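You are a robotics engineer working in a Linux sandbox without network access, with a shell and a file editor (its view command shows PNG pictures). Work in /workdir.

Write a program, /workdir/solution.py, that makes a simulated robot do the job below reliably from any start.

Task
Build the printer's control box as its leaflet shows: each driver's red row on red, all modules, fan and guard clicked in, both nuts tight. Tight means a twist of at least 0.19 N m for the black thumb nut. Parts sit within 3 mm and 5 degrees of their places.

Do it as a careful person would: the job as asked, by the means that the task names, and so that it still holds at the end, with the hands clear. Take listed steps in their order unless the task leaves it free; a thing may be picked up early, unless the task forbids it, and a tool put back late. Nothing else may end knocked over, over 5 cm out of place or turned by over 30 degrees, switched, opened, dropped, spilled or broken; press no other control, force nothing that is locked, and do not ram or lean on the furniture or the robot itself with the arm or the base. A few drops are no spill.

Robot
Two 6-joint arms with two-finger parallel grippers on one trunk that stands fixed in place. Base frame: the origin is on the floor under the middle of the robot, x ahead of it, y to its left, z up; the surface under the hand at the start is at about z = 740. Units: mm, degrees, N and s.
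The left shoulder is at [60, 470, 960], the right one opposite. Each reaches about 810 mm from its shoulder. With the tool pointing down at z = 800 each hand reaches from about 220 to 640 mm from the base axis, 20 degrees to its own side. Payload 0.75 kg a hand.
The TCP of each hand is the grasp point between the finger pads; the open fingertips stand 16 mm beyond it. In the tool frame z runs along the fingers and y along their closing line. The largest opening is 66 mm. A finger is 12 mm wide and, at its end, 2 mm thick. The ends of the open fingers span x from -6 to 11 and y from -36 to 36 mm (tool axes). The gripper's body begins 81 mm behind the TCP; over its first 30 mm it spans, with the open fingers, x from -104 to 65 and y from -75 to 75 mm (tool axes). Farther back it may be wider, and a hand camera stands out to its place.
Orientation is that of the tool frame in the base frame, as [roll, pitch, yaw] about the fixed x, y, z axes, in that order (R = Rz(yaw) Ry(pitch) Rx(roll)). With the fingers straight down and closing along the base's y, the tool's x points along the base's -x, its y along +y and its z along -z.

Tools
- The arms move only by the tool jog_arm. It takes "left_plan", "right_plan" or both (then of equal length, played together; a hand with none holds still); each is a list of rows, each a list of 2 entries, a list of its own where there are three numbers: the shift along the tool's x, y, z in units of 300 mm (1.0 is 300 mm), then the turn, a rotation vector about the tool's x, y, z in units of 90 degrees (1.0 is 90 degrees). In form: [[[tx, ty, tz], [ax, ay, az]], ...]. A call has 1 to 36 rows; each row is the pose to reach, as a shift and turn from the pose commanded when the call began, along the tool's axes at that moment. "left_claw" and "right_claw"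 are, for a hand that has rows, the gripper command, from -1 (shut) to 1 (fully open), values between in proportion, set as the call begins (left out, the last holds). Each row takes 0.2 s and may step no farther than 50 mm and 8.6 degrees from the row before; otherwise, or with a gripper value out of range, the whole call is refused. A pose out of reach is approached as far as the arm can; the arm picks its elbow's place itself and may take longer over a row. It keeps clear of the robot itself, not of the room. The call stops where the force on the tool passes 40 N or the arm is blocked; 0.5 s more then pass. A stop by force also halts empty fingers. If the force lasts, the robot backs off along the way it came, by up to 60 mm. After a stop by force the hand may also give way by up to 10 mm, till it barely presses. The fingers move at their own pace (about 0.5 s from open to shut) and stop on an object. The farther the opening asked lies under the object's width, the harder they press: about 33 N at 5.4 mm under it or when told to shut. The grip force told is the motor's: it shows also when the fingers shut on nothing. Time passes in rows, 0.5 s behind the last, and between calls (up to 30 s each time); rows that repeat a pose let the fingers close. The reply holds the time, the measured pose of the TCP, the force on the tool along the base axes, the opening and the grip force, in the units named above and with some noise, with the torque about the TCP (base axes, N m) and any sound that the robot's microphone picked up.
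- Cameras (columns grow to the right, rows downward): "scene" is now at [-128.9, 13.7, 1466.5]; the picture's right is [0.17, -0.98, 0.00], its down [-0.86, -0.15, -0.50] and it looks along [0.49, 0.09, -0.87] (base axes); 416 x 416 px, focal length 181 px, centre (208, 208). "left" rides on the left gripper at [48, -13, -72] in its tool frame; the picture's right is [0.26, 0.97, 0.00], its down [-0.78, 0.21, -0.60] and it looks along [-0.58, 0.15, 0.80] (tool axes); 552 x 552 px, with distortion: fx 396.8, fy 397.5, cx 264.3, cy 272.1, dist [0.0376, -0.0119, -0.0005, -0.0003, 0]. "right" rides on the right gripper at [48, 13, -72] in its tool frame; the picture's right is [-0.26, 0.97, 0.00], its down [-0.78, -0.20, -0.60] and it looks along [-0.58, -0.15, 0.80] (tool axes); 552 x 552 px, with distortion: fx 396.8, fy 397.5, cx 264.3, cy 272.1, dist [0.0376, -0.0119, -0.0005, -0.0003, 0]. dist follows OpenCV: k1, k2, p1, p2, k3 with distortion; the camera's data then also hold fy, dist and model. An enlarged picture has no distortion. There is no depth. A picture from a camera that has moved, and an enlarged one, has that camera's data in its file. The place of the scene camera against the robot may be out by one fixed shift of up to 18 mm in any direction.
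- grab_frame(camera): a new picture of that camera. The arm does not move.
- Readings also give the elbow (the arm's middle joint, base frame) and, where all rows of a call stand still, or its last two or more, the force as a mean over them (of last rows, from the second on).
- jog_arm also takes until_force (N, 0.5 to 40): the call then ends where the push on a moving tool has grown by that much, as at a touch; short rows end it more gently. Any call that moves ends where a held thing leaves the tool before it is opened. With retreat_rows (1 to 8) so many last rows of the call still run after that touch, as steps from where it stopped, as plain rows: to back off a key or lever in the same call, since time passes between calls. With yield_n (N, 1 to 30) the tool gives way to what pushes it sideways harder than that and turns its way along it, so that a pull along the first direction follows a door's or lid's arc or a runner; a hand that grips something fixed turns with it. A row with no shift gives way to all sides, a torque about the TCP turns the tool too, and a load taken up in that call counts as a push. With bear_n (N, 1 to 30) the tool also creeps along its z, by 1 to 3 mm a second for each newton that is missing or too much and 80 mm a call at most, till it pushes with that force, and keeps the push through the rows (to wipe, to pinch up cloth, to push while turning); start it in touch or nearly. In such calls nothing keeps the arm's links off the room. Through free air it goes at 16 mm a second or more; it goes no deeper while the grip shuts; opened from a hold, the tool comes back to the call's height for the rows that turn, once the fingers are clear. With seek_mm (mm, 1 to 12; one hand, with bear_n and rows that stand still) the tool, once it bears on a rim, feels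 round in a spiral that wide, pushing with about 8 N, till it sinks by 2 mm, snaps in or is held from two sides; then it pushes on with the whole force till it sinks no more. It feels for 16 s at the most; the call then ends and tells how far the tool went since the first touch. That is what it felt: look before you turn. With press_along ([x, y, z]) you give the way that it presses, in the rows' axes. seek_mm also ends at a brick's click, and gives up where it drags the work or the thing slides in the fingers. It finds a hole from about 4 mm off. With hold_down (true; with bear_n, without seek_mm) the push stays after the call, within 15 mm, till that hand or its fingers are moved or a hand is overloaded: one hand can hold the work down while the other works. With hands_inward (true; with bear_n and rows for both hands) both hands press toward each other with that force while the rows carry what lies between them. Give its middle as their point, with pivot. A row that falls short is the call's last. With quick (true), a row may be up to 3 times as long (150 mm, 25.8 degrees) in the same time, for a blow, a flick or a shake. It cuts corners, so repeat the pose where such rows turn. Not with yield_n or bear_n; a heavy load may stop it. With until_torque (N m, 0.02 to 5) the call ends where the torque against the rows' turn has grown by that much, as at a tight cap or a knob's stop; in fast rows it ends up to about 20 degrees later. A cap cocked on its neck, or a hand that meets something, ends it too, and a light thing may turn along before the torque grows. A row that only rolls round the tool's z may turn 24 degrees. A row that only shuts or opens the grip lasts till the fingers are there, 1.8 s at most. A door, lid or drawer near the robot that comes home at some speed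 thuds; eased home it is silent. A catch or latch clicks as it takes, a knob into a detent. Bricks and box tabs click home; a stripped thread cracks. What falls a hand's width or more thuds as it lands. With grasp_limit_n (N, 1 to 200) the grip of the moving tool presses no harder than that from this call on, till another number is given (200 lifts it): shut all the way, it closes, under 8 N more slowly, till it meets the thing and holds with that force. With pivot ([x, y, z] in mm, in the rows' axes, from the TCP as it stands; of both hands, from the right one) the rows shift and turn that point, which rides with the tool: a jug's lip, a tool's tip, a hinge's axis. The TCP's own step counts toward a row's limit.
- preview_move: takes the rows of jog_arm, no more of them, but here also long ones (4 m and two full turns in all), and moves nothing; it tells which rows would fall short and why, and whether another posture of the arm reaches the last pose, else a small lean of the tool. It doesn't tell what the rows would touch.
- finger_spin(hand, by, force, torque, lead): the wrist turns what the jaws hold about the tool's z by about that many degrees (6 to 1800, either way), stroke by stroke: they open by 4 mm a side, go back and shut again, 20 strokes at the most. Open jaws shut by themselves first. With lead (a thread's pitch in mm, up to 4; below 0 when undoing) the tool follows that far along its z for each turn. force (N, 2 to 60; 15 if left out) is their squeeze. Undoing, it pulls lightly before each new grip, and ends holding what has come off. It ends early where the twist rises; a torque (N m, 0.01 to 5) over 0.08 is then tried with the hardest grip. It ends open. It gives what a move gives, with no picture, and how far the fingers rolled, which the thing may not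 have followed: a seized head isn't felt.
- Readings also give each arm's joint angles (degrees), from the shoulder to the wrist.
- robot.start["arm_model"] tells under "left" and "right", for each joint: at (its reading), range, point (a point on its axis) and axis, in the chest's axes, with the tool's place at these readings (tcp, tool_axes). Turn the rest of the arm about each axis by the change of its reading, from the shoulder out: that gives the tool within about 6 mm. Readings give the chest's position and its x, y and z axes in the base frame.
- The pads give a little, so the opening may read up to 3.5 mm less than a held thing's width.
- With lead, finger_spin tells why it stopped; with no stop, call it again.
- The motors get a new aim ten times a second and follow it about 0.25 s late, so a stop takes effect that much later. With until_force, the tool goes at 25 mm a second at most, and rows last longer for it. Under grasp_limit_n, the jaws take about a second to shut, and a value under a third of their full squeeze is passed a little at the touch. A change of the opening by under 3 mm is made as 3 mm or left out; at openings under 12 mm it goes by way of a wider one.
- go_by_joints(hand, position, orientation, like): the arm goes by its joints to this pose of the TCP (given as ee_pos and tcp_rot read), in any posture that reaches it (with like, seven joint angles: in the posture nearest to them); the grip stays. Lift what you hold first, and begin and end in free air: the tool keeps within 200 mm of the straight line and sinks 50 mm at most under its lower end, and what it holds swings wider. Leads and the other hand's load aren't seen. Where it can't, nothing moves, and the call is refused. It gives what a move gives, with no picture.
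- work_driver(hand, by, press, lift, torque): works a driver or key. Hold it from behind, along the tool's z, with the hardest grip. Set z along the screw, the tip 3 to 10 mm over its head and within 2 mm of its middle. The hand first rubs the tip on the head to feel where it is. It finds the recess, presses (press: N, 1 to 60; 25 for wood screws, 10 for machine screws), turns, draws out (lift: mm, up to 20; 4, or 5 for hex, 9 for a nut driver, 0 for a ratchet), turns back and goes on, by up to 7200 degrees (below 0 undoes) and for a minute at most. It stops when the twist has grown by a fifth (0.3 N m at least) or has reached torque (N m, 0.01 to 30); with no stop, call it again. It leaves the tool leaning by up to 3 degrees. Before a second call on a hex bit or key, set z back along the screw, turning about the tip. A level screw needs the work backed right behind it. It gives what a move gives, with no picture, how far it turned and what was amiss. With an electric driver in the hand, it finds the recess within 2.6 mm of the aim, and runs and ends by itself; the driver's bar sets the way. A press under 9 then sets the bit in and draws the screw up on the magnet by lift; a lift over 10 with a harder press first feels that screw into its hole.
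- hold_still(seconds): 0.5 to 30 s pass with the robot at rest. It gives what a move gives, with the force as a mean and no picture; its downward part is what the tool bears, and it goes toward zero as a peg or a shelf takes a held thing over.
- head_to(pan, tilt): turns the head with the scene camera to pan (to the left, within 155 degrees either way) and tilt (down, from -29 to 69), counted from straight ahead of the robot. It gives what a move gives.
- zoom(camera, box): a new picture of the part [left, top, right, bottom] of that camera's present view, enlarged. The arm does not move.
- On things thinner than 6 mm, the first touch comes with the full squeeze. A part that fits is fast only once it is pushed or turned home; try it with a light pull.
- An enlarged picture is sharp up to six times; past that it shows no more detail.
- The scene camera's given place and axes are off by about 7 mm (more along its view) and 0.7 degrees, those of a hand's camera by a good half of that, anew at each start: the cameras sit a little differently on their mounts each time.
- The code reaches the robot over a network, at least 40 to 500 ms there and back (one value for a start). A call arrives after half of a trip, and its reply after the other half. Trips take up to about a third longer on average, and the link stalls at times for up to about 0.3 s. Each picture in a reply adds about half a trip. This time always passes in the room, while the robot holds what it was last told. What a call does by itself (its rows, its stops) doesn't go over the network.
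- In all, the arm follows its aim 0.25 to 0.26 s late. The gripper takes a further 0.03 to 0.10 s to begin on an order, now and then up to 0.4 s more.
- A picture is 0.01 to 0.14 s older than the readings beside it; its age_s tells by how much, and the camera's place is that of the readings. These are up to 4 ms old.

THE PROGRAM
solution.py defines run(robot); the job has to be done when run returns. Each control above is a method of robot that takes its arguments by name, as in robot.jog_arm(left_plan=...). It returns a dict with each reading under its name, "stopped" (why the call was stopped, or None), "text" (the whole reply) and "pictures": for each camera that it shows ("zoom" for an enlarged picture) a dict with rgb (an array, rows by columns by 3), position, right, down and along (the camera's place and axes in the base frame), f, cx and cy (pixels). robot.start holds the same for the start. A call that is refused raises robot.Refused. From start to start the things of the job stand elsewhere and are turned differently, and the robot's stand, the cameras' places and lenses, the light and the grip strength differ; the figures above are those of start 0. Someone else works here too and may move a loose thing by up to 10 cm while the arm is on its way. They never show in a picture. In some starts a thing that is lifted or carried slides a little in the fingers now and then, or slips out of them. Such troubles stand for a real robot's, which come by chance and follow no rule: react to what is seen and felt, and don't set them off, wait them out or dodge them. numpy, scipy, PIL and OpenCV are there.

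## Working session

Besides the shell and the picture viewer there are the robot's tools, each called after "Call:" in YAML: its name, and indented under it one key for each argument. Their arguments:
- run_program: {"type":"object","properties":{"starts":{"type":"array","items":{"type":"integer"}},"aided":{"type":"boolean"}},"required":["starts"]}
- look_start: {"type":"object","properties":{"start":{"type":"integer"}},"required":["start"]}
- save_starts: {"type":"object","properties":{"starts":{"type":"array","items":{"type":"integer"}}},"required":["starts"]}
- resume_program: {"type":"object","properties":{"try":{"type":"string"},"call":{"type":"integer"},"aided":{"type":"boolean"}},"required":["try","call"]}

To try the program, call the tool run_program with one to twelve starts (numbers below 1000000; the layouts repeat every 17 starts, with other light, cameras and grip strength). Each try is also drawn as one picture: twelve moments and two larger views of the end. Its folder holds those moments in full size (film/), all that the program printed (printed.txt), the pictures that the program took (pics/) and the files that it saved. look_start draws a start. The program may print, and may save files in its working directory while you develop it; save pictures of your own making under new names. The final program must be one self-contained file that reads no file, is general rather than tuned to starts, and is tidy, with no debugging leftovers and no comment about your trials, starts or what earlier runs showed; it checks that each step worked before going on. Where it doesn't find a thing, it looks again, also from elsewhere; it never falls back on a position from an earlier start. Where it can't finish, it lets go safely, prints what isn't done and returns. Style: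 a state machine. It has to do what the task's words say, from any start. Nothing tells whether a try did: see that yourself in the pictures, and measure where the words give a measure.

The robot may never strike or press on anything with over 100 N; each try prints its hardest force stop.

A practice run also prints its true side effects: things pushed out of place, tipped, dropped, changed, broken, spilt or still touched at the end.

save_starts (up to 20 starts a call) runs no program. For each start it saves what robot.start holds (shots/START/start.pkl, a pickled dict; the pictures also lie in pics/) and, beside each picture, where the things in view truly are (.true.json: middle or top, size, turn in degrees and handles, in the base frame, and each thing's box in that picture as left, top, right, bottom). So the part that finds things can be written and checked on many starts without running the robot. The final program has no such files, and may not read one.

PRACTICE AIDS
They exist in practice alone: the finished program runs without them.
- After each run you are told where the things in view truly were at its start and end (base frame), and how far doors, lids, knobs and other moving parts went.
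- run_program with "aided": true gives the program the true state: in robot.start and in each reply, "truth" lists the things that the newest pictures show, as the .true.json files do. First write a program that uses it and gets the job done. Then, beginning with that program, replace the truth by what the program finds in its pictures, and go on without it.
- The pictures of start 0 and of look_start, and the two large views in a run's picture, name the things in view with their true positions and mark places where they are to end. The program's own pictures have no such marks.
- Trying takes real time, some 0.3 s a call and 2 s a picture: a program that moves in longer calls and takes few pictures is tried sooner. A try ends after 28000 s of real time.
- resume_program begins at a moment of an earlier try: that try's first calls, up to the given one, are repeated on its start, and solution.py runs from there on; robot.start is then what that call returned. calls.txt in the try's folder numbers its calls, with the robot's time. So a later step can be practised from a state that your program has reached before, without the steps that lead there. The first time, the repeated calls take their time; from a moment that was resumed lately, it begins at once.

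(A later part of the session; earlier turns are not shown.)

```bash
cd /workdir; cat src/j_job.py; cat hooks.py x9.py
```

```text
# ---------------------------------------------------------------- the job: each state returns the next one

STROKE, TIGHT = 150.0, 0.36


class Job(Bench):

    def begin(self):
        for arm in self.arms:
            arm.call('go_by_joints', hand=arm.name, position=[220, 520 * arm.side, 1080], orientation=[180, 0, 180])
        self.robot.head_to(pan=0, tilt=48)
        self.survey([self.hood, self.holder, self.plate, self.board, self.strip, self.fan, self.guard, *self.nuts])
        self.calibrate()
        return self.choose

    def choose(self):
        """Take up the leaflet's next part, and settle how to handle it."""
        part = self.part = next((part for part in self.parts if not part.fitted), None)
        if part is None:
            return self.finish
        self.place = part.place
        way = self.plan(part, self.place, 0 if part in self.nuts else 57 if part in self.sleeves else 42)
        if way is None and part in self.nuts:
            self.place = Place(self.hood, (48, -42, HOOD_ROOF), 0, part.place.turns)
            way = self.plan(part, self.place)
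        if way is None and part.base is None:
            self.place, way = None, self.plan_rake(part)
        if way is None:
            raise Hopeless(f'the {part.name} is out of reach')
        self.arm, self.grip, self.turn = way
        self.misses, self.arm.clicked = 0, False
        self.park(self.right if self.arm is self.left else self.left)
        return self.preview if part in (self.board, self.hood) else self.approach

    def preview(self):
        """Measure the seat of a big part now, since the part will hide it."""
        arm, home = self.arm, self.board if self.board.fitted else self.plate
        self.travel(arm, raised(self.place.pose @ self.grip, 100), claw=66)
        self.missing = home
        return self.approach if self.look(arm.picture(), home, 10) else self.search

    def approach(self):
        """Bring the open fingers over the part."""
        arm, part = self.arm, self.part
        sight = part if part.base in (None, self.rest) else part.base
        depth = part.top - part.floor
        self.travel(arm, arm.vantage(raised(part.pose @ self.grip, depth), part.pose[:3, 3]), claw=part.opening)
        self.missing = sight
        if not self.look(arm.picture(), sight, 15):
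            return self.search
        arm.hover(raised(part.pose @ self.grip, depth - 8))
        if not self.look(arm.picture(), sight, 3):
            return self.search
        return self.grasp if self.place else self.rake

    def rake(self):
        """Draw a part that is too far to be gripped nearer, with the fingertips on its top."""
        arm, part = self.arm, self.part
        arm.claw(0)
        arm.close_in(part.pose @ self.grip, np.array(TIP_FRONT))
        start = arm.tool
        pull = shift(*70 * unit((arm.shoulder - start[:3, 3]) * (1, 1, 0)))
        arm.move(raised(start, -10), raised(pull @ start, -10), pace=6, free=False)
        part.found_at(pull @ part.pose)
        arm.move(raised(arm.tool, 40))
        return self.search

    def search(self):
        """Look again, with the head camera, for what is not where it was."""
        for arm in self.arms:
            self.park(arm)
        self.survey([self.missing])
        return self.carry if self.part.base is self.arm else self.choose

    def recover(self):
        """Get clear after a trouble, and find out whether the part is still in the fingers."""
        arm, part = self.arm, self.part
        arm.rest()
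        if part.base is arm and abs(arm.gap + 1 - part.width) < 3 and not part.turned:
            arm.move(raised(arm.tool, max(self.place.entry + 18 - self.proud()[2], 10) if norm(self.proud()[:2]) < 10 else 20), pace=8)
            if self.look_in_hand(arm.picture(), part):
                return self.carry
        arm.claw(part.opening)
        arm.move(raised(arm.tool, 45), pace=12)
        if part.turned:
            return self.regrip
        return self.refind if part.base is arm else self.choose

    def refind(self):
        raise Hopeless(f'the {self.part.name} is lost')

    def grasp(self):
        arm, part = self.arm, self.part
        target, depth = part.pose @ self.grip, part.top - part.floor
        for height, side in ((depth + 3, 9), (depth / 2, 4), (0, 0)):
            arm.slide(arm.miss(raised(arm.slant(target, side), height - side), TIP))
        arm.rest(claw=0)
        if abs(arm.gap + 1 - part.width) > 3:
            raise Trouble(f'the fingers did not close on the {part.name}')
        held = inv(arm.tool) @ part.pose
        part.put(arm, shift(y=-apply(held, (*part.centre, part.floor))[1]) @ held)
        part.gripped, part.likeness = part.local, 0.0
        arm.move(raised(arm.tool, 25), pace=8)
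        if not self.look_in_hand(arm.picture(), part):
            raise Trouble(f'the {part.name} is not in the fingers')
        return self.carry

    def target(self):
        """The tool's pose that has the held part just over where it first meets its seat."""
        return raised(self.place.pose @ spin(self.turn), self.place.entry - 0.3) @ inv(self.part.local)

    def point(self):
        """Where the held part meets its seat, in the tool frame."""
        return apply(self.part.local, (0, 0, -self.place.entry * (self.part in self.modules)))

    def proud(self):
        """How far the part is from its seat, in the seat's axes."""
        return (inv(self.place.pose) @ self.part.pose)[:3, 3]

    def check(self, doubt):
        """Measure the held part, and its seat unless the part hides that."""
        pic = self.arm.picture()
        if not self.look_in_hand(pic, self.part):
            raise Trouble(f'the {self.part.name} is not in the fingers')
        self.missing = self.place.home
        hidden = self.part in (self.board, self.hood) or apply(inv(self.arm.tool), self.place.pose[:3, 3])[0] > 35
        return not doubt or hidden or self.look(pic, self.place.home, doubt)

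    def carry(self):
        self.travel(self.arm, self.arm.vantage(self.target(), (self.place.pose + self.place.home.pose)[:3, 3] / 2))
        return self.offer if self.check(10) else self.search

    def offer(self):
        """Line the part up over its seat."""
        arm = self.arm
        arm.hover(self.target(), self.place.entry)
        if not self.check(2):
            return self.carry
        miss = arm.close_in(self.target(), self.point(), self.place.entry)
        if not self.place.entry:
            return self.lower
        if miss > 1.3 + 0.1 * self.misses:
            return self.back_off
        if self.part in self.nuts:
            return self.screw
        return self.press if self.part in (*self.modules, self.fan, self.guard) else self.enter

    def back_off(self):
        self.misses += 1
        if self.misses > 6:
            raise Hopeless(f'the {self.part.name} does not go in')
        self.arm.rest()
        self.arm.move(raised(self.arm.tool, max(self.place.entry - self.proud()[2], 0) + 18), pace=8)
        return self.offer

    def enter(self):
        """Stir the part under a light push till its holes drop over the studs."""
        self.arm.slide(-1.0 * UP)
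        for _ in range(2):
            self.arm.wiggle(3.5, self.point(), 1.1, 0.4)
            if self.proud()[2] < self.place.entry - 3:
                break
        self.check(0)
        return self.lower if self.proud()[2] < self.place.entry - 2.3 and np.abs(self.proud()[:2]).max() < 2 else self.back_off

    def lower(self):
        arm, part = self.arm, self.part
        while self.proud()[2] > 2.5:
            before = self.proud()[2]
            arm.slide(-min(before - 0.5, 14) * UP, 4)
            if before - self.proud()[2] < 0.5 and arm.force[2] > 9:
                return self.back_off
        if part is self.board:
            return self.pull
        arm.slide(-2.5 * UP)
        return self.release

    def press(self):
        """Stir the part into its socket, under a growing push, till it snaps home."""
        arm = self.arm
        arm.clicked = False
        arm.slide(-1.5 * UP)
        for force in (7, 10, 14, 18, 22, 26, 30):
            arm.wiggle(force, self.point(), 1.2, 0.6)
            if arm.clicked:
                return self.release
            if np.abs(self.proud()[:2]).max() > 2.2:
                break
        return self.back_off

    def pull(self):
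        """Pull the plate, by the board on its studs, to where both hands reach all of it."""
        arm = self.arm
        self.plate.found_at(self.board.pose @ inv(self.place.seat))
        arm.move(shift(*(self.site() - self.plate.pose)[:2, 3]) @ arm.tool, pace=10, free=False)
        self.plate.found_at(self.board.pose @ inv(self.place.seat))
        return self.release

    def screw(self):
        """Settle the nut on the tip of its stud."""
        self.arm.slide(-1.0 * UP)
        self.arm.wiggle(4, self.point(), 1.1, 0.4)
        return self.spin_down if np.abs(self.proud()[:2]).max() < 2 else self.back_off

    def spin_down(self):
        """Turn the nut as far as the wrist goes, and tighten it once it meets the roof."""
        arm = self.arm
        before = arm.q[5]
        free = arm.roll(before + STROKE, 10, until_torque=0.12)
        while not free and arm.q[5] > -STROKE - 15:
            arm.roll(2, 1.1)
            if arm.twist > TIGHT:
                return self.release
        self.part.turned += before - arm.q[5]
        if self.part.turned > 12 * 360:
            raise Hopeless(f'the {self.part.name} does not get tight')
        return self.regrip

    def regrip(self):
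        """Let go of the nut, turn the wrist back, and take the nut again with its middle on the wrist's axis."""
        arm, nut = self.arm, self.part
        arm.rest()
        arm.claw(52)
        nut.put(self.hood, raised(self.place.seat, max(self.place.entry - nut.turned / 360, 0)))
        arm.roll(arm.q[5] - STROKE, 22)
        grip = nut.grip(yaw_of(inv(self.hood.pose) @ arm.tool @ pose(turn=tool_axes(0))), 0)
        arm.hover(raised(self.place.pose @ grip, 2.5))
        self.missing = self.hood
        if not self.look(arm.picture(), self.hood, 5):
            raise Trouble('the hood is not where it was')
        arm.close_in(raised(self.place.pose @ grip, 2.5), TIP)
        arm.rest(claw=0)
        if abs(arm.gap + 1 - nut.width) > 3:
            raise Trouble(f'the fingers did not close on the {nut.name}')
        nut.put(arm, inv(arm.tool) @ nut.pose)
        return self.spin_down

    def release(self):
        """Let go, and see that the part sits where it should."""
        arm, part, place = self.arm, self.part, self.place
        clicked = arm.clicked
        arm.rest(lean=1.0 * clicked)
        if clicked and not arm.clicked:
            return self.press
        arm.claw(part.opening)
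        if place is not part.place:
            part.put(None, part.pose)
            part.stand = (place.home.levelled() @ place.seat)[2, 3] - TABLE
            arm.move(raised(arm.tool, 45), pace=12)
            return self.choose
        part.put(place.home, place.seat)
        arm.move(raised(arm.tool, 45), pace=12)
        pic = arm.picture()
        self.look(pic, part if part in (self.board, self.hood) else place.home, 25 if part is self.board else 6)
        T, share = locate(pic, [(part.shape, part.pose)] + self.scenery(part), 2, (0.5, 0.5, 3, 1, 1, 1))
        part.fitted = arm.clicked == clicked
        return self.choose

    def finish(self):
        for arm in self.arms:
            self.park(arm)

# ======== development hooks (not part of the final program)
import pickle,io,os,sys,time
np.set_printoptions(precision=2,suppress=True,linewidth=200)
SHOTS=[]; CALLS=[0]; TRUTH=[]; JOB=[None]; FOCUS=[]
_LOG=open('log.txt','w',buffering=1)
def log(*a): print(*a,file=_LOG)
class Counting:
    def __init__(s,r): s.__dict__['r']=r
    def __getattr__(s,k):
        v=getattr(s.r,k)
        if k in('start','Refused') or not callable(v): return v
        def f(**a):
            CALLS[0]+=1; r=v(**a)
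            extra=[l for l in r['text'].split('\n') if not l.startswith(('time_s','left_','right_','chest','head pan','left joints','right joints','stops so far'))]
            if k!='zoom' and extra: log('   <%d %s>'%(CALLS[0],k),' | '.join(extra)[:700])
            if 'truth' in r: TRUTH[:]=r['truth']
            return r
        return f
def draw(pic,things,im=None,col=(0,255,255)):
    if im is None: im=pic.rgb.copy(); im[pic.clear==0,2]|=48
    try:
        P=visible_edges(pic,things,4)[0]
        for u in pic.project(things[0][1],P): im[int(round(u[1])),int(round(u[0]))]=col
    except Exception as e: pass
    return im
def keep(im,text=''):
    im=np.ascontiguousarray(im); cv2.putText(im,'%d c%d %s'%(len(SHOTS),CALLS[0],text),(3,14),0,.5,(255,255,0),1)
    cv2.imwrite('v%03d.jpg'%len(SHOTS),im[...,::-1],[1,93]); SHOTS.append(1); return len(SHOTS)-1
_locate=locate
def locate(pic,things,doubt,spread,*a,**k):
    t0=time.time(); T,s=_locate(pic,things,doubt,spread,*a,**k); t0=time.time()-t0
    n=keep(draw(pic,[(things[0][0],T)]+list(things[1:])),'%.2f'%s)
    log('   v%d c%d %s doubt %g share %.2f moved'%(n,CALLS[0],sys._getframe(1).f_code.co_name,doubt,s),between(things[0][1],T),'%.1fs'%t0)
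    return T,s
def _wrap(name):
    f=getattr(Arm,name)
    def g(s,*a,**k):
        try: return f(s,*a,**k)
        finally:
            held=[t for t in JOB[0].things if t.base is s] if JOB[0] else []
            x=''
            if name=='move': x='err %s'%between(a[-1],s.tool)
            elif name=='close_in': FOCUS[:]=a; x='miss %s askew %s'%(s.miss(*a[:2]),between(a[0],s.tool)[3:])
            elif a: x=str(a[0])
            if held and JOB[0].place and norm(JOB[0].proud())<80: x+=' proud %s'%JOB[0].proud()
            if name=='roll': x+=' q %.1f twist %.2f'%(s.q[5],s.twist)
            log(' c%d %s %s %s F%s gap %.1f/%.0f'%(CALLS[0],s.name[0],name,x,np.round(s.force,0),s.gap,s.reply[s.name+'_grip_force']))
    setattr(Arm,name,g)
for _n in ('wiggle','move','slide','roll','close_in','rest','claw'): _wrap(_n)
_GL={}
def _globals():
    if not _GL:
        for k,m in enumerate(MODULES): _GL['m%d'%k]=m
        _GL['DRIVER']=DRIVER
        for k,v in list(globals().items()):
            if isinstance(v,type) and v.__module__==__name__: _GL['c'+k]=v
    return _GL
def save_state(job,name):
    class P(pickle.Pickler):
        def persistent_id(s,o):
            if isinstance(o,Counting): return 'robot'
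            for k,v in _globals().items():
                if o is v: return k
    with open('state_%d.pkl'%CALLS[0],'wb') as f: P(f).dump((job,CALLS[0]))
    log('== state',name,'at call',CALLS[0])
def load_state(path,robot):
    class U(pickle.Unpickler):
        def persistent_load(s,k): return robot if k=='robot' else _globals()[k]
    job,CALLS[0]=U(open(path,'rb')).load(); JOB[0]=job; return job

def snapshot(job):
    for a in job.arms: keep(a.picture().rgb.copy(),a.name)
    for a in job.arms: job.park(a)
    keep(job.overview().rgb.copy())
def drive(job,state,until=None):
    t0=time.time(); count={}
    while state:
        n=state.__name__
        if n in('choose','offer','approach','screw','recover','search','refind','regrip'): job._next=n; save_state(job,n)
        name=getattr(getattr(job,'part',None),'name','')
        log('--',n,name, 'tilt %.0f'%(180-tilt_of(job.grip)) if n=='approach' else '','@%.0fs'%(time.time()-t0) if n=='choose' else '')
        if until and until(job,n): return
        try:
            count[name,n]=count.get((name,n),0)+1
            if count[name,n]>(20 if n in('regrip','spin_down') else 9): raise Hopeless('loop')
            state=state()
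        except Trouble as e:
            log('TROUBLE',e); print('c%d %s %s: %s'%(CALLS[0],n,name,str(e)[:90])); state=job.recover
            if n=='begin': return
        except Hopeless as e:
            log('TROUBLE HOPELESS',e); print('HOPELESS c%d %s %s: %s'%(CALLS[0],n,name,e))
            snapshot(job)
            if job.part not in job.modules or abs(job.arm.gap+1-job.part.width)<3: return
            job.part.fitted=True; job.things.remove(job.part); job.part.put(None,shift(0,0,0)); state=job.choose
    print('done %.0fs'%(time.time()-t0))
def run(robot):
    job=load_state('/workdir/runs/%s/state_%d.pkl'%RESUME,Counting(robot))
    if 'PATCH' in globals(): PATCH(job)
    drive(job,getattr(job,job._next),globals().get('UNTIL'))
```

```bash
cd /workdir; ls runs | tail -20; for s in 0 1 2 3; do echo; echo "=== start $s"; ./S 054_start$s; done; cat st.py sub.py vs.py; nproc; free -g
```

```text
038_start4
039_start4
040_start4
041_start4
042_start4
043_start4
044_start4
045_start4
046_start4
047_start4
048_start4
049_start4
050_start4
051_start4
052_start4
053_start4
054_start0
054_start1
054_start2
054_start3

=== start 0

main board tilt 0  | c90 m[-1.2 0 -1.9] w[-0.2 1.5 49.4] w[-1.0 1.1 44.9] BACK e[-2.9 7.1 28.6] c105 m[-1.0 -1.4 -0.3] BACK c113 m[0.7 -4.0 -1.5] BACK c121 m[-1.0 -0.5 0.2] w[-0.1 0.9 45.0] BACK e[4.5 3.8 26.8] c136 m[-1.7 1.6 -1.9] BACK {TROUBLE the main board is not in the fingers} RECOVER REFIND {TROUBLE HOPELESS the main board is lost}

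=== start 1

main board tilt 0  | c90 m[0.1 -0.2 0.4] w[-1.0 -1.6 46.4] => 0.7 [-0 0.0 0.0 0.0 -0.0 -0]
driver 1 tilt 27  | {TROUBLE the fingers did not close on the driver 1} RECOVER
driver 1 tilt 27  | c132 m[-1.3 -0.0 -2.2] BACK c140 m[-0.6 0.1 0.8] w[0.1 0.0 1.9] w[0.2 0.1 2.0] <heard: snap> w[0.8 -0.0 0.8] => 0.8 [0.0 -0.4 0.7 0.5 -0.1 0.3]
driver 2 tilt 18  | c166 m[-0.5 -0.4 -1.0] w[0.5 -0.2 2.1] w[0.3 -0.1 1.9] w[0.2 -0.1 1.8] <heard: snap> w[-0.0 -0.1 0.8] => 0.8 [-0.0 -0.3 0.5 0.1 0.0 0.0]
driver 3 tilt 9  | c193 m[0.0 -0.8 -0.1] BACK c201 m[-0.8 -0.4 -0.4] w[-0.2 -0.0 1.4] w[-0.6 0.2 1.3] w[-0.7 0.3 1.2] <heard: snap> w[-0.3 0.4 0.3] => 0.8 [-0.0 -0.0 0.2 0.0 0.4 -0.9]
driver 4 tilt 0  | c228 m[-0.7 -0.9 -1.8] BACK c236 m[-1.5 -1.7 -1.3] BACK c244 m[-0.0 2.1 0.5] BACK c252 m[-1.4 -1.0 0.8] BACK c260 m[-0.3 0.0 -1.7] w[0.4 -0.3 0.8] w[0.3 -0.3 0.6] <heard: snap> w[0.5 -0.4 -0.1] => 0.8 [-0.0 0.0 0.2 0.1 0.1 1]
driver 5 tilt 0  | c286 m[-1.5 -1.2 -0.8] BACK c294 m[-0.0 -0.5 -1.4] w[0.4 -0.6 0.9] w[0.1 -0.4 0.7] <heard: snap> w[0.0 -0.4 -0.1] => 0.8 [-0.0 0.0 0.1 0.1 0.2 0.0]
heater relay tilt 0  | c320 m[0.5 0.0 -1.5] w[-0.3 -0.1 4.7] <heard: snap> w[0.3 -0.6 1.3] => 0.9 [-0.0 -0.5 1.7 1.1 0.1 -0.3]
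heat sink tilt 0  | c345 m[-0.6 -0.9 -0.7] BACK c353 m[0.8 0.8 0.3] w[-0 -0.4 0.4] <heard: snap> w[-0.1 -0.3 -0.7] => 0.8 [0.0 0 -0.0 0.0 -0.5 -0.3]
radio module tilt 12  | c378 m[-0.2 -1.7 -2.1] BACK c386 m[-0.0 -0.1 -1.5] w[-1.9 0.8 4.5] w[-2.4 1.0 4.3] BACK c397 m[0.2 -0.0 -0.7] w[-0.0 -0.3 3.2] <heard: snap> w[1.1 -0.7 0.0] => 0.8 [0.0 -0.1 0.1 0.3 -0.2 0.2]
yellow fuse tilt 0  | c422 m[-0.3 0.2 -0.6] w[-0.8 0.2 5.3] w[-1.4 0.3 3.3] <heard: snap> w[-1.2 0.2 -0.1] => 0.9 [0.0 0.0 0.3 0.1 -0.0 0.2]
red fuse tilt 0  | c448 m[0.0 0.4 -0.0] w[-0.2 -0.4 4.8] w[-0.4 -0.5 3.2] <heard: snap> w[-0.0 -0.9 -0.7] => 0.7 [-0.0 0.1 0.2 0.1 -0.0 0.2]
left terminal block tilt 9  | c474 m[-0.3 0.3 0.7] w[-0.2 -0.7 0.3] w[-1.0 -0.3 0.1] <heard: snap> w[-0.5 -0.4 -1.0] => 0.6 [-0.1 0.3 -0.9 -0.0 1.3 0.1]
right terminal block tilt 0  | c500 m[0.1 1.0 -0.0] w[0.0 -0.6 0.8] <heard: snap> w[-0.1 -0.3 -0.5] => 0.6 [-0.0 0.2 -0.8 0.1 0.5 0.1]
left sleeve tilt 33  | c525 m[-0.7 -0 0.2] w[1.2 -0.5 43.5] => 0.8 [0.4 0.3 -0.0 -0.1 -0.1 0]
right sleeve tilt 48  | c555 m[-0.2 0.3 -0.4] w[0.7 2.1 48.4] w[0.5 4.5 48.5] BACK c567 m[-0.3 0.5 0.4] w[0.0 -0.1 48.4] w[-1.3 0.6 48.2] BACK c579 m[-0.1 -0.6 -1.3] w[-0.4 -2.2 47.4] w[0.9 -3.4 43.0] BACK c591 m[-1.2 1.3 1.1] BACK c599 m[-0.1 -1.0 -0.5] w[-0.2 -2.6 47.7] w[0.5 -3.8 45.8] BACK c611 m[-0.3 0.2 -0.1] w[-0.0 0.1 48.0] w[-2.4 0.8 48.1] BACK c623 m[-0.4 -0.6 0.8] w[0.4 0.7 48.4] w[0.3 1.7 48.3] => 0.1 [0.0 -0.0 -0.3 0.1 0.2 0]
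hood tilt 18  | c657 m[-1.0 0.4 -0.1] w[-2.2 -0.8 6.4] BACK c668 m[-0.4 -0.3 0.2] w[-1.7 -0.6 6.6] => 0.7 [0.0 0.0 -0.0 0 -0.0 0]
left nut tilt 6  | {TROUBLE the fingers did not close on the left nut} RECOVER
left nut tilt 6  | {TROUBLE the fingers did not close on the left nut} RECOVER
left nut tilt 6  | {TROUBLE the fingers did not close on the left nut} RECOVER
left nut tilt 6  | {TROUBLE the fingers did not close on the left nut} RECOVER
left nut tilt 6  | {TROUBLE the left nut is not in the fingers} RECOVER <heard: thud> REFIND {TROUBLE HOPELESS the left nut is lost}

=== start 2

main board tilt 0  | c90 m[-0.4 -0.1 0.1] w[-0.5 -1.1 46.1] => 0.7 [0 0.0 0.0 0 -0.0 0]
driver 1 tilt 24  | c121 m[0.2 -0.1 -0.0] w[0.3 -0.8 1.9] w[0.0 -0.7 1.8] <heard: snap> w[0.1 -0.7 0.6] => 0.8 [-0.0 -0.3 0.7 0.4 -0.2 0.3]
driver 2 tilt 15  | c147 m[-0.7 -0.3 -1.4] w[0.0 -0.7 2.0] w[0.2 -0.8 1.9] <heard: snap> w[-0.1 -0.4 0.9] => 0.8 [-0.0 -0.2 0.4 0.0 0.0 0.3]
driver 3 tilt 6  | c173 m[-0.7 -0.6 0.1] BACK c181 m[-0.1 -0.0 0.1] w[-0.3 -0.1 1.0] w[-0.6 0 0.7] <heard: snap> w[-0.5 0.1 -0.1] => 0.8 [-0.0 -0.1 0.3 0.1 0.3 -0.0]
driver 4 tilt 0  | c207 m[0.4 0.9 0.0] w[0.0 -0.6 0.8] w[-0.3 -0.6 0.6] <heard: snap> w[-0.0 -0.2 -0.5] => 0.8 [-0.1 -0.0 0.2 0.1 0.1 1.0]
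driver 5 tilt 0  | c233 m[0.7 1.8 1.7] BACK c241 m[-1.0 -0.5 -1.4] BACK c249 m[-0.2 0.0 -0.2] w[0.9 -0.5 2.0] w[0.9 -0.4 1.9] w[1.2 -0.6 1.8] <heard: snap> w[1.3 -0.6 0.9] => 0.8 [-0.0 0.0 0.1 0.2 0.0 -0.0]
heater relay tilt 0  | c276 m[-0.7 -0.4 -2] w[-1.0 1.1 4.8] w[-0.9 0.7 3.1] <heard: snap> w[-0.4 0.6 0.1] => 0.8 [-0.0 -0.3 1.3 0.5 -0.1 0.2]
heat sink tilt 0  | c302 m[0.1 0.4 0.3] w[0.0 -0.1 0.7] <heard: snap> w[0.8 -0.6 -0.4] => 0.9 [-0.0 -0.0 -0.0 -0.0 -0.1 -0.3]
radio module tilt 12  | c327 m[0.0 0.7 -0.9] w[0.8 -0.3 4.0] w[0.7 -0.5 4] w[0.4 -0.5 2.5] <heard: snap> w[0.8 -0.3 -0.3] => 0.8 [0.0 -0.6 -0.0 0.5 -0.0 1.0]
yellow fuse tilt 0  | c354 m[-0.2 -0.3 -0.5] w[2.1 -3.9 -2.2] BACK c364 m[0.5 0.3 0.7] w[3.0 -0.2 -2.7] BACK c374 m[-0.9 -0.5 -1.2] w[2.2 0 -1.1] BACK c384 m[0.0 0.1 0.1] w[3.6 0.2 -3.0] BACK c394 m[-0.5 1.0 0.9] w[3.5 0.2 -1.6] BACK c404 m[0.5 0.1 -0.0] w[3.3 -2.9 -2.0] BACK c414 m[-0.0 0.6 -0.0] w[1.6 -0.0 -1.2] w[4.7 -1.2 -10.7] BACK {TROUBLE HOPELESS the yellow fuse does not go in}

=== start 3

main board tilt 0  | c90 m[-0.4 -0.0 0.3] w[-0 -1.0 46.4] => 0.6 [-0 0.0 0.0 0.0 0.0 0]
driver 1 tilt 30  | c121 m[-0.6 -0.2 -0.2] w[0.3 -0.0 2.1] w[0.2 -0.0 2.1] w[0.0 0.1 1.9] <heard: snap> w[0.3 -0.1 0.9] => 0.8 [-0.0 -0.3 0.6 0.4 -0.4 0.7]
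driver 2 tilt 21  | c148 m[-0.4 0.0 -1.1] w[-0.2 -0.3 2.1] w[-0.7 0.2 2.2] w[-0.6 0.6 1.8] <heard: snap> w[-0.1 0.3 1] => 0.8 [-0.1 -0.2 0.5 0.2 0.0 0.0]
driver 3 tilt 12  | c175 m[-0.3 0.6 -0.0] w[0.7 -0.0 1.7] w[0.7 0.0 1.5] <heard: snap> w[1.2 0.0 0.5] => 0.8 [-0.0 -0.1 0.4 0.0 -0.2 0.8]
driver 4 tilt 3  | c201 m[-0.0 0 -0.7] w[0.0 -0.3 1.1] w[-0.4 -0.1 1.1] w[-0.4 -0.0 0.9] <heard: snap> w[-0.1 -0.1 0.1] => 0.7 [-0.1 -0.0 0.3 0.2 0.3 -0.0]
driver 5 tilt 0  | c228 m[-0.4 0.2 -0.6] w[0.1 -0.2 1.2] w[-0.5 0.1 0.9] <heard: snap> w[-0.3 0.2 0] => 0.8 [-0.0 0.0 0.1 0.2 -0.0 0.2]
heater relay tilt 0  | c254 m[-0.8 -1.0 -2.3] BACK c262 m[0.6 -0.4 -2.5] w[1.4 -0.7 5.2] w[1.5 -1.0 4.5] w[1.5 -0.9 3.7] <heard: snap> w[1.6 -0.7 1.4] => 0.7 [-0.1 -0.3 1.6 0.2 -0.1 0.6]
heat sink tilt 6  | c289 m[-0.5 0.1 -0.0] w[-0.7 0.2 0.8] w[-1.4 0.4 0.7] <heard: snap> w[-1.2 0.2 -0.3] => 0.8 [-0.0 -0.0 0.0 0.1 0.0 -0.2]
radio module tilt 18  | c315 m[0.3 -0.8 -1.3] BACK c323 m[0.1 -0.3 -1.1] w[-1.0 0.0 4.0] w[-0.8 0.2 3.6] <heard: snap> w[0.6 0.0 -0.3] => 0.7 [-0.1 -0.4 0.5 0.0 -0.2 0.2]
yellow fuse tilt 0  | c349 m[0.0 -0.0 -1.3] w[-0.6 0.5 6.0] w[-0.6 0.2 4.6] w[-0.9 0.4 3.4] <heard: snap> w[-0.5 0.4 0.3] => 0.8 [-0 -0.1 0.2 0.5 -0.1 0.2]
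red fuse tilt 0  | c376 m[-0.0 0.0 -0.5] w[0.1 0.3 5.1] w[-0.0 0.0 2.9] <heard: snap> w[0.2 -0.0 -0.4] => 0.8 [-0 -0.0 0.3 0.1 -0.0 0.5]
left terminal block tilt 21  | c402 m[-1.0 -0.9 -0.5] BACK c410 m[-0.6 -0.2 -1.1] w[-0.8 -0.2 0.2] w[-1.7 0.0 0.1] <heard: snap> w[-1.9 0.0 -0.6] => 0.5 [0.0 0.1 -0.4 0.0 0.2 -0.6]
right terminal block tilt 12  | c436 m[-0.1 -0.8 0.0] BACK c444 m[-1.3 -1.4 -1.4] BACK c452 m[-0.4 0.7 0.2] w[0.6 0.1 1.0] w[0.2 0.3 0.9] <heard: snap> w[0.1 0.1 0.1] => 0.6 [0.1 0 -0.3 -0.1 -0.3 0.1]
left sleeve tilt 30  | c478 m[-0.2 0.1 0.2] w[-0 0.5 43.3] => 0.8 [0.0 -0.1 0.7 0.5 -0.5 -0]
right sleeve tilt 36  | c508 m[-0.9 -0.5 -0.2] w[-1.6 0.7 50.3] w[-2.5 1.3 50.4] BACK c520 m[-0.8 -0.6 -0.4] w[-2.7 0.7 50.5] w[-3.9 1.2 50.4] BACK c532 m[-0.5 -0.1 -0.5] w[-1.4 0.6 50.4] w[-2.2 0.3 50.5] BACK c544 m[-1.0 -0.7 -0.4] w[-2.6 0.3 50.6] w[-3.6 0.2 50.6] BACK c556 m[-0.7 0.2 -0.3] w[-1.3 -0.5 50.4] w[-2.8 -0.7 50.4] BACK c568 m[-0.6 -0.5 -0.7] w[-3.2 0.3 50.5] w[-5.4 1 50.5] BACK c580 m[-0.9 0.0 -0.6] w[-1.3 0.7 50.4] w[-2.7 1.1 50.7] BACK {TROUBLE HOPELESS the right sleeve does not go in}
import re,glob,sys,numpy as np
np.set_printoptions(precision=2,suppress=True)
rows={}
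for f in sorted(sum([glob.glob('runs/%s*/log.txt'%a) for a in sys.argv[1:]],[])):
    L=open(f).read().split('\n')
    for i,l in enumerate(L):
        if 'close_in' in l and 'proud' in l:
            P=[np.array(re.search(r'proud \[([^]]*)\]',x).group(1).split(),float) for x in L[i-4:i] if 'proud' in x]
            if len(P)==4: rows.setdefault(l.split()[1],[]).append(np.r_[np.array(re.search(r'miss \[([^]]*)\]',l).group(1).split(),float)])
for k,v in rows.items():
    v=np.array(v); print(k,len(v),v.mean(0),v.std(0)); print(np.corrcoef(v.T))
def sub(p,a,b):
    p='/workdir/'+p; s=open(p).read(); assert s.count(a)==1,(p,s.count(a),a); open(p,'w').write(s.replace(a,b))
def cut(p,a,b,new):
    p='/workdir/'+p; s=open(p).read(); i=s.index(a); k=s.index(b,i) if b else len(s); open(p,'w').write(s[:i]+new+s[k:])
import sys,glob,cv2,numpy as np
run=sorted(glob.glob('/workdir/runs/%s*'%sys.argv[1]))[-1] if sys.argv[1]!='-' else sorted(glob.glob('/workdir/runs/*'))[-1]
cols,size=int(sys.argv[2]),int(sys.argv[3]); idx=[]
for a in sys.argv[4:]:
    idx+=list(range(int(a.split('-')[0]),int(a.split('-')[1])+1)) if '-' in a else [int(a)]
ims=[cv2.resize(cv2.imread('%s/v%03d.jpg'%(run,i)),(size,size),interpolation=cv2.INTER_AREA if size<552 else cv2.INTER_CUBIC) for i in idx if glob.glob('%s/v%03d.jpg'%(run,i))]
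while len(ims)%cols: ims.append(ims[0]*0)
cv2.imwrite('/workdir/pics/m.png',np.vstack([np.hstack(ims[i:i+cols]) for i in range(0,len(ims),cols)]))
2
               total        used        free      shared  buff/cache   available
Mem:               3           0           3           0           0           3
Swap:              0           0           0
```

```bash
cd /workdir; ./L 054_start1 | sed -n '/-- approach driver 4/,/-- choose driver 4/p' | cut -c1-190
```

```text
-- approach driver 4 tilt 0 
 c211 r move err [0.37 -2.95 -4.26 -0.35 0.16 0.03] F[3 3 4] gap 28.8/0
 v64 c212 look doubt 15 share 0.62 moved [1.09 0.36 -0.67 -0.48 0.37 -0.01] 0.7s
 c213 r move err [0.68 -0.82 2.59 -0.03 0.14 0.08] F[-14 -10 3] gap 28.8/0
 v65 c214 look doubt 3 share 0.59 moved [-0.64 0.03 -0.23 -0.59 0.72 0.05] 0.4s
-- grasp driver 4 
 c215 r slide [0.54 6.99 -13.51] F[-14 -10 3] gap 28.8/0
 c216 r slide [0.23 1.16 -8.18] F[-11 -7 3] gap 28.8/0
 c217 r slide [0.89 1.46 -6.34] F[-13 -9 4] gap 28.8/0
 c218 r rest F[-4 -3 -2] gap 13.9/33
 c219 r move err [0.34 0.04 0.97 0.02 -0.34 0.09] F[1 0 -7] gap 13.9/33
 v66 c220 look_in_hand doubt 2 share 0.80 moved [0.38 -0.01 -0.54 -0.3 0.19 1.29] 0.3s
-- carry driver 4 
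 c221 r move err [-0.45 1.31 -3.38 -0.49 0.2 -0.14] proud [16.32 1.14 73.11] F[-1 -2 4] gap 13.9/32
 v67 c222 look_in_hand doubt 2 share 0.78 moved [0.4 0.02 -0.54 -0.24 0.21 1.18] 0.4s
 v68 c222 look doubt 10 share 0.75 moved [0.02 0.26 0.66 0.53 -0.22 0.01] 0.6s
== state offer at call 222
-- offer driver 4 
 c223 r move err [0.17 0.72 0.77 0.22 -0.05 -0.15] proud [9.6 0.96 29.35] F[-10 -17 2] gap 13.9/33
 v69 c224 look_in_hand doubt 2 share 0.78 moved [0.4 -0.03 -0.52 -0.32 0.25 1.06] 0.3s
 v70 c224 look doubt 2 share 0.70 moved [-0.16 -0.35 0.74 0.29 -0.21 0.04] 0.0s
 c225 r slide [-1.17 3.79 -11.58] proud [5.51 0.33 18.41] F[-10 -16 3] gap 13.9/32
 c226 r slide [-0.47 2.6 -6.88] proud [2.28 0.18 11.28] F[-9 -19 2] gap 13.9/33
 c227 r slide [-0.19 0.91 -2.97] proud [0.91 1.01 9.06] F[-10 -19 2] gap 13.9/33
 c228 r slide [-1.01 0.27 -2.56] proud [-0.83 0.83 8.3] F[-4 -7 3] gap 13.9/32
 c228 r close_in miss [-0.71 -0.99 -1.8] askew [0.82 -0.24 -0.12] proud [-0.83 0.83 8.3] F[-4 -7 3] gap 13.9/32
-- back_off driver 4 
 c229 r rest proud [-1.22 0.99 9.89] F[4 10 -1] gap 13.9/33
 c230 r move err [0.44 0.29 1.97 0.14 -0.16 -0.04] proud [-1.58 1.62 29.86] F[1 2 -6] gap 13.9/33
== state offer at call 230
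-- offer driver 4 
 c231 r move err [-0.83 -0.65 -1.74 -0.22 0.1 -0.05] proud [11.12 -0.32 26.81] F[-10 -17 2] gap 13.9/33
 v71 c232 look_in_hand doubt 2 share 0.80 moved [0.41 0.02 -0.57 -0.19 0.13 0.95] 0.4s
 v72 c232 look doubt 2 share 0.71 moved [-0.24 -0.24 1.03 0.22 -0.22 0.03] 0.1s
 c233 r slide [-0.14 5.41 -8.98] proud [5.57 2 17.57] F[-10 -19 1] gap 13.9/33
 c234 r slide [-2.15 2.45 -6.06] proud [2.79 -0.36 12.49] F[-10 -19 2] gap 13.9/33
 c235 r slide [0.27 1.52 -4.18] proud [-0.29 0.71 8.35] F[-11 -19 3] gap 13.9/32
 c236 r slide [-0.55 -0.85 -1.86] proud [-1.47 1.8 7.87] F[3 5 3] gap 13.9/33
 c236 r close_in miss [-1.59 -1.73 -1.38] askew [0.51 -0.33 0] proud [-1.47 1.8 7.87] F[3 5 3] gap 13.9/33
-- back_off driver 4 
 c237 r rest proud [-2.07 2.12 10.34] F[-7 -13 -1] gap 13.9/33
 c238 r move err [0.63 -0 1.3 -0.07 -0.1 -0.02] proud [-2.01 2.86 29.64] F[-1 -2 -7] gap 13.9/33
== state offer at call 238
-- offer driver 4 
 c239 r move err [-1.74 1.45 -0.52 0.17 0.03 -0.06] proud [8.81 -0.9 28.01] F[-9 -16 2] gap 13.9/32
 v73 c240 look_in_hand doubt 2 share 0.78 moved [0.37 -0.06 -0.46 -0.25 0.16 0.75] 0.4s
 v74 c240 look doubt 2 share 0.69 moved [0.07 0.14 0.82 0.26 -0.26 -0.09] 0.1s
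 c241 r slide [0.92 3.32 -10.56] proud [4.49 2.28 17.45] F[-10 -19 1] gap 13.9/33
 c242 r slide [-2.23 1.34 -5.94] proud [0.86 1.64 15.74] F[2 0 4] gap 13.9/33
 c243 r slide [-1.45 -0.7 -7.45] proud [1.9 0.34 8.63] F[2 4 4] gap 13.9/33
 c244 r slide [-0.5 1.32 -2.12] proud [2.18 -0.24 5.95] F[-6 -12 5] gap 13.9/32
 c244 r close_in miss [-0.06 2.15 0.56] askew [0.61 -0.22 0.14] proud [2.18 -0.24 5.95] F[-6 -12 5] gap 13.9/32
-- back_off driver 4 
 c245 r rest proud [2.41 -0.36 6.16] F[6 12 -2] gap 13.9/33
 c246 r move err [-0.18 0.02 0.49 -0.01 0.12 -0.02] proud [2.29 -0.49 25.29] F[-0 -1 -7] gap 13.9/33
== state offer at call 246
-- offer driver 4 
 c247 r move err [-1.24 -0.24 -0.8 -0.08 -0.32 -0.3] proud [10.65 -0.48 27.75] F[-9 -17 3] gap 13.9/33
 v75 c248 look_in_hand doubt 2 share 0.79 moved [0.38 -0.01 -0.44 -0.17 0.27 0.67] 0.4s
 v76 c248 look doubt 2 share 0.70 moved [-0.06 -0.01 0.7 0.29 -0.25 0.06] 0.0s
 c249 r slide [0.28 5.2 -10.32] proud [5.77 0.87 18.13] F[-8 -14 2] gap 13.9/33
 c250 r slide [-1.08 2.85 -6.61] proud [2.75 -0.31 11.93] F[-8 -16 3] gap 13.9/33
 c251 r slide [0.19 1.51 -3.62] proud [1.68 -0.61 7.15] F[-11 -17 3] gap 13.9/33
 c252 r slide [0.46 1.33 -0.64] proud [-0.85 1.56 5.65] F[-12 -20 3] gap 13.9/33
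 c252 r close_in miss [-1.48 -1.03 0.83] askew [0.09 -0.59 -0.4] proud [-0.85 1.56 5.65] F[-12 -20 3] gap 13.9/33
-- back_off driver 4 
 c253 r rest proud [-1.66 2.19 8.96] F[-8 -14 -0] gap 13.9/33
 c254 r move err [-0.58 0.02 2.25 -0.12 0.2 -0.01] proud [-1.81 1.63 29.21] F[-1 -2 -6] gap 13.9/33
== state offer at call 254
-- offer driver 4 
 c255 r move err [-0.88 1.01 -3.33 0.07 0.04 0.33] proud [9.38 -0.09 25.2] F[-10 -17 1] gap 13.9/33
 v77 c256 look_in_hand doubt 2 share 0.80 moved [0.38 -0.01 -0.52 -0.17 0.05 0.61] 0.3s
 v78 c256 look doubt 2 share 0.69 moved [0.02 -0.04 0.87 0.25 -0.2 -0.05] 0.5s
 c257 r slide [0.09 3.7 -7.59] proud [4.88 0.42 16.9] F[-10 -18 2] gap 13.9/33
 c258 r slide [-0.48 1.94 -5.39] proud [3.51 -0.68 12.01] F[-10 -18 3] gap 13.9/33
 c259 r slide [0.5 2.25 -3.69] proud [0.89 0.81 9.35] F[-8 -15 1] gap 13.9/33
 c260 r slide [-0.8 0.26 -2.85] proud [0.14 0.36 8.24] F[-4 -10 2] gap 13.9/33
 c260 r close_in miss [-0.36 0.05 -1.74] askew [0.63 -0.14 0.41] proud [0.14 0.36 8.24] F[-4 -10 2] gap 13.9/33
-- press driver 4 
 c261 r slide [-0 -0 -1.5] proud [0.18 0.31 5.46] F[-4 -8 2] gap 13.9/33
 c262 r wiggle 7 proud [0.49 -0.35 0.83] F[-1 -2 8] gap 13.9/33
 c263 r wiggle 10 proud [0.37 -0.32 0.66] F[4 7 13] gap 13.9/34
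 <264 jog_arm> heard: snap
 c264 r wiggle 14 proud [0.5 -0.42 -0.13] F[7 11 13] gap 13.9/33
-- release driver 4 
 c265 r rest proud [0.75 -0.36 -0.02] F[-10 -16 2] gap 13.9/33
 c266 r claw 28.8 proud [0.61 -0.34 -0.23] F[-4 -5 4] gap 28.8/0
 c267 r move err [0.87 1.29 2.66 0.37 -0.2 0.07] F[-1 -2 -7] gap 28.8/0
 v79 c268 look doubt 6 share 0.75 moved [-0.19 -1.3 0.92 0 -0.33 -0.09] 0.5s
 v80 c268 release doubt 2 share 0.84 moved [-0.07 0.01 0.25 0.18 0.11 1] 0.1s
== state choose at call 268
-- choose driver 4 @475s
```

```bash
cd /workdir; ls runs/054_start1 | grep -v '^v[0-9]' | grep -v state_ ; sed -n '220,232p' runs/054_start1/calls.txt | cut -c1-400; cat runs/054_start1/printed.txt
```

```text
calls.txt
film
film.png
log.txt
pics
printed.txt
solution.py
220 415.5 s zoom
221 420.2 s jog_arm
222 420.3 s zoom
223 423.6 s jog_arm
224 423.7 s zoom
225 425.5 s jog_arm
226 426.7 s jog_arm
227 427.6 s jog_arm
228 428.6 s jog_arm
229 429.6 s jog_arm
230 431.2 s jog_arm
231 433.4 s jog_arm
232 433.4 s zoom
c111 grasp driver 1: the fingers did not close on the driver 1
c687 grasp left nut: the fingers did not close on the left nut
c698 grasp left nut: the fingers did not close on the left nut
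c710 grasp left nut: the fingers did not close on the left nut
c722 grasp left nut: the fingers did not close on the left nut
c735 grasp left nut: the left nut is not in the fingers
HOPELESS c740 refind left nut: the left nut is lost
```

```bash
cd /workdir; ./L 054_start0 | sed -n '/-- preview main/,$p' | cut -c1-170 | head -75
```

```text
-- preview main board 
 c71 l move err [-2.4 -0.9 0.67 0.14 -0.18 -0.22] F[-15 16 -2] gap 65.9/0
 v22 c72 look doubt 10 share 0.63 moved [-0.1 -0.52 0.03 0.1 -0.27 0.03] 0.5s
== state approach at call 72
-- approach main board tilt 0 
 c73 l move err [0.59 0.53 0.75 -0.14 -0.21 -0.28] F[2 -1 5] gap 29.9/0
 v23 c74 look doubt 15 share 0.77 moved [-0 -0.12 0.4 -0.01 -0.14 0.04] 0.6s
 c75 l move err [1.92 -1.82 0.21 -0.1 -0.08 -0.23] F[-8 3 4] gap 29.9/0
 v24 c76 look doubt 3 share 0.70 moved [-0.4 -0.07 0.42 -0.08 -0.04 0.02] 0.4s
-- grasp main board 
 c77 l slide [0.87 -3.74 -11.11] F[-8 3 4] gap 29.9/0
 c78 l slide [1.05 -2.42 -12.66] F[-8 4 4] gap 29.9/0
 c79 l slide [1.24 -1.08 -9.3] F[-8 3 4] gap 29.9/0
 c80 l rest F[6 -2 -0] gap 15.0/33
 c81 l move err [-0.69 0.16 -1.06 0.04 0.11 -0.07] F[-1 0 -9] gap 15.0/33
 v25 c82 look_in_hand doubt 2 share 0.58 moved [-0.29 0.03 0.05 -0.03 0.07 0] 0.5s
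-- carry main board 
 c83 l move err [-1.77 0.49 -1.6 0.25 0.37 -0.27] F[-12 15 -4] gap 15.0/33
 v26 c84 look_in_hand doubt 2 share 0.56 moved [-0.21 0 0.05 0.02 0.05 0.02] 0.4s
== state offer at call 84
-- offer main board 
 c85 l move err [0.22 0.55 -0.4 0.05 -0.16 -0] proud [-4.25 6.86 73.38] F[2 -3 3] gap 15.0/33
 v27 c86 look_in_hand doubt 2 share 0.56 moved [-0.23 0.02 0.08 -0 0.04 0.02] 0.6s
 c87 l slide [-3.05 -2.28 -10.69] proud [-2.53 3.66 62.99] F[2 -2 4] gap 15.0/33
 c88 l slide [-1.6 -1.52 -6.31] proud [-1.17 1.47 55.35] F[-2 2 2] gap 15.0/33
 c89 l slide [-0.39 -0.65 -1.85] proud [-0.77 1.14 53.85] F[-2 3 3] gap 15.0/33
 c90 l slide [-0.58 -0.55 -2.16] proud [-0.02 1.54 53.64] F[-1 2 6] gap 15.0/33
 c90 l close_in miss [-1.29 0 -1.94] askew [0.05 -0.15 0.17] proud [-0.02 1.54 53.64] F[-1 2 6] gap 15.0/33
-- enter main board 
 c91 l slide [-0 -0 -1] proud [-0.02 1.54 53.54] F[-2 3 6] gap 15.0/33
 c92 l wiggle 3.5 proud [-0.26 1.54 49.44] F[5 -6 3] gap 15.0/32
 c93 l wiggle 3.5 proud [-1.02 1.14 44.96] F[-13 14 0] gap 14.8/33
 v28 c94 look_in_hand doubt 2 share 0.58 moved [-0.05 0.06 -0.18 -0.51 -6.65 -1.37] 0.5s
-- lower main board 
 c95 l slide [-0 -0 -14] proud [-1.1 3.23 38.74] F[0 0 6] gap 15.0/32
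 c96 l slide [-0 -0 -14] proud [-3.22 5.9 28.62] F[-2 4 10] gap 15.1/33
 c97 l slide [-0 -0 -14] proud [-2.99 7.12 28.63] F[-7 10 25] gap 15.1/33
-- back_off main board 
 c98 l rest proud [-2.8 7.01 28.63] F[-3 2 -2] gap 15.1/33
 c99 l move err [1.06 -0.06 0.59 0.08 -0.06 0.23] proud [-2.95 8.27 70.63] F[1 0 -8] gap 15.1/33
== state offer at call 99
-- offer main board 
 c100 l move err [-0.66 0.12 -1.68 0.02 -0.06 -0.35] proud [-4.3 5.31 72.03] F[4 -4 2] gap 15.1/33
 v29 c101 look_in_hand doubt 2 share 0.60 moved [1.78 -0.17 0.45 0.16 -10.68 -3.93] 0.6s
 c102 l slide [-1.65 -3.76 -9.12] proud [-3.98 4.34 61.51] F[-16 19 0] gap 15.1/33
 c103 l slide [-2.41 -2.82 -4.84] proud [-2.72 1.98 57.87] F[-12 15 2] gap 15.1/33
 c104 l slide [-0.91 -2.12 -4.38] proud [-1.7 1.46 52.18] F[-13 18 0] gap 14.8/33
 c105 l slide [-0.9 -1.47 -0.49] proud [-1.43 1.37 51.99] F[-11 17 1] gap 14.8/33
 c105 l close_in miss [-1.06 -1.4 -0.3] askew [-9.95 -0.4 3.73] proud [-1.43 1.37 51.99] F[-11 17 1] gap 14.8/33
-- back_off main board 
 c106 l rest proud [-0.21 1.57 55.2] F[-11 13 -3] gap 14.8/33
 c107 l move err [1.11 -0.98 3.11 0.01 -0.09 0.17] proud [0.66 2.75 76.37] F[-0 1 -7] gap 14.8/33
== state offer at call 107
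-- offer main board 
 c108 l move err [-8.2 8.46 -1.26 -0.43 -0.42 0.09] proud [-13.11 -1.79 72.67] F[2 -1 3] gap 14.8/33
 v30 c109 look_in_hand doubt 2 share 0.55 moved [-0.36 0.1 -0.26 0.06 8.86 1.93] 0.6s
 <110 jog_arm> left hand out of reach, approached as far as the arm can: row 3 (row 3: joint 2 at its end (1 is at the shoulder); short by 7.0 mm and 0.0 degrees)
 c110 l slide [5.45 -9.92 -10.13] proud [-8.12 -1.22 53.76] F[6 -8 1] gap 15.3/32
 <111 jog_arm> left hand out of reach, approached as far as the arm can: row 1 (row 1: joint 2 at its end (1 is at the shoulder); short by 3.0 mm and 0.0 degrees)
 c111 l slide [3.24 -6.69 2.93] proud [-7.1 -0.51 60.04] F[-5 7 -0] gap 15.1/33
 <112 jog_arm> left hand out of reach, approached as far as the arm can: row 2 (row 2: joint 2 at its end (1 is at the shoulder); short by 6.0 mm and 0.0 degrees)
 c112 l slide [1.76 -6.38 -6.55] proud [-5.25 -0.41 60.1] F[-4 6 1] gap 15.1/33
 <113 jog_arm> left hand out of reach, approached as far as the arm can: row 2 (row 2: joint 2 at its end (1 is at the shoulder); short by 6.0 mm and 0.0 degrees)
 c113 l slide [1.14 -4.91 -8.41] proud [-4.15 -0.37 53.24] F[2 -2 2] gap 15.1/33
 c113 l close_in miss [0.79 -4.05 -1.54] askew [8.22 -0.79 -1.84] proud [-4.15 -0.37 53.24] F[2 -2 2] gap 15.1/33
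-- back_off main board 
 c114 l rest proud [-22.09 -13.74 56.81] F[14 -19 -2] gap 15.1/33
 c115 l move err [-11.3 19.02 9.49 -0.55 -0.55 -0.19] F[7 -9 -7] gap 15.0/33
== state offer at call 115
-- offer main board 
 c116 l move err [0.13 3.61 -2.4 0.22 0.26 0.06] proud [-8.3 5.97 71.1] F[1 -2 3] gap 15.0/33
 v31 c117 look_in_hand doubt 2 share 0.57 moved [-1.49 0.15 -0.98 -0.81 2.66 2.38] 0.4s
 c118 l slide [-2.48 -4.32 -9.18] proud [-4.03 1.47 58.53] F[-16 18 -1] gap 15.0/33
 c119 l slide [0.44 -2.75 -1.84] proud [-0.76 2.41 56.61] F[-16 20 -1] gap 15.0/33
 c120 l slide [-1.43 -0.19 -3.12] proud [-0.34 1.97 55.81] F[1 -0 2] gap 15.0/33
```

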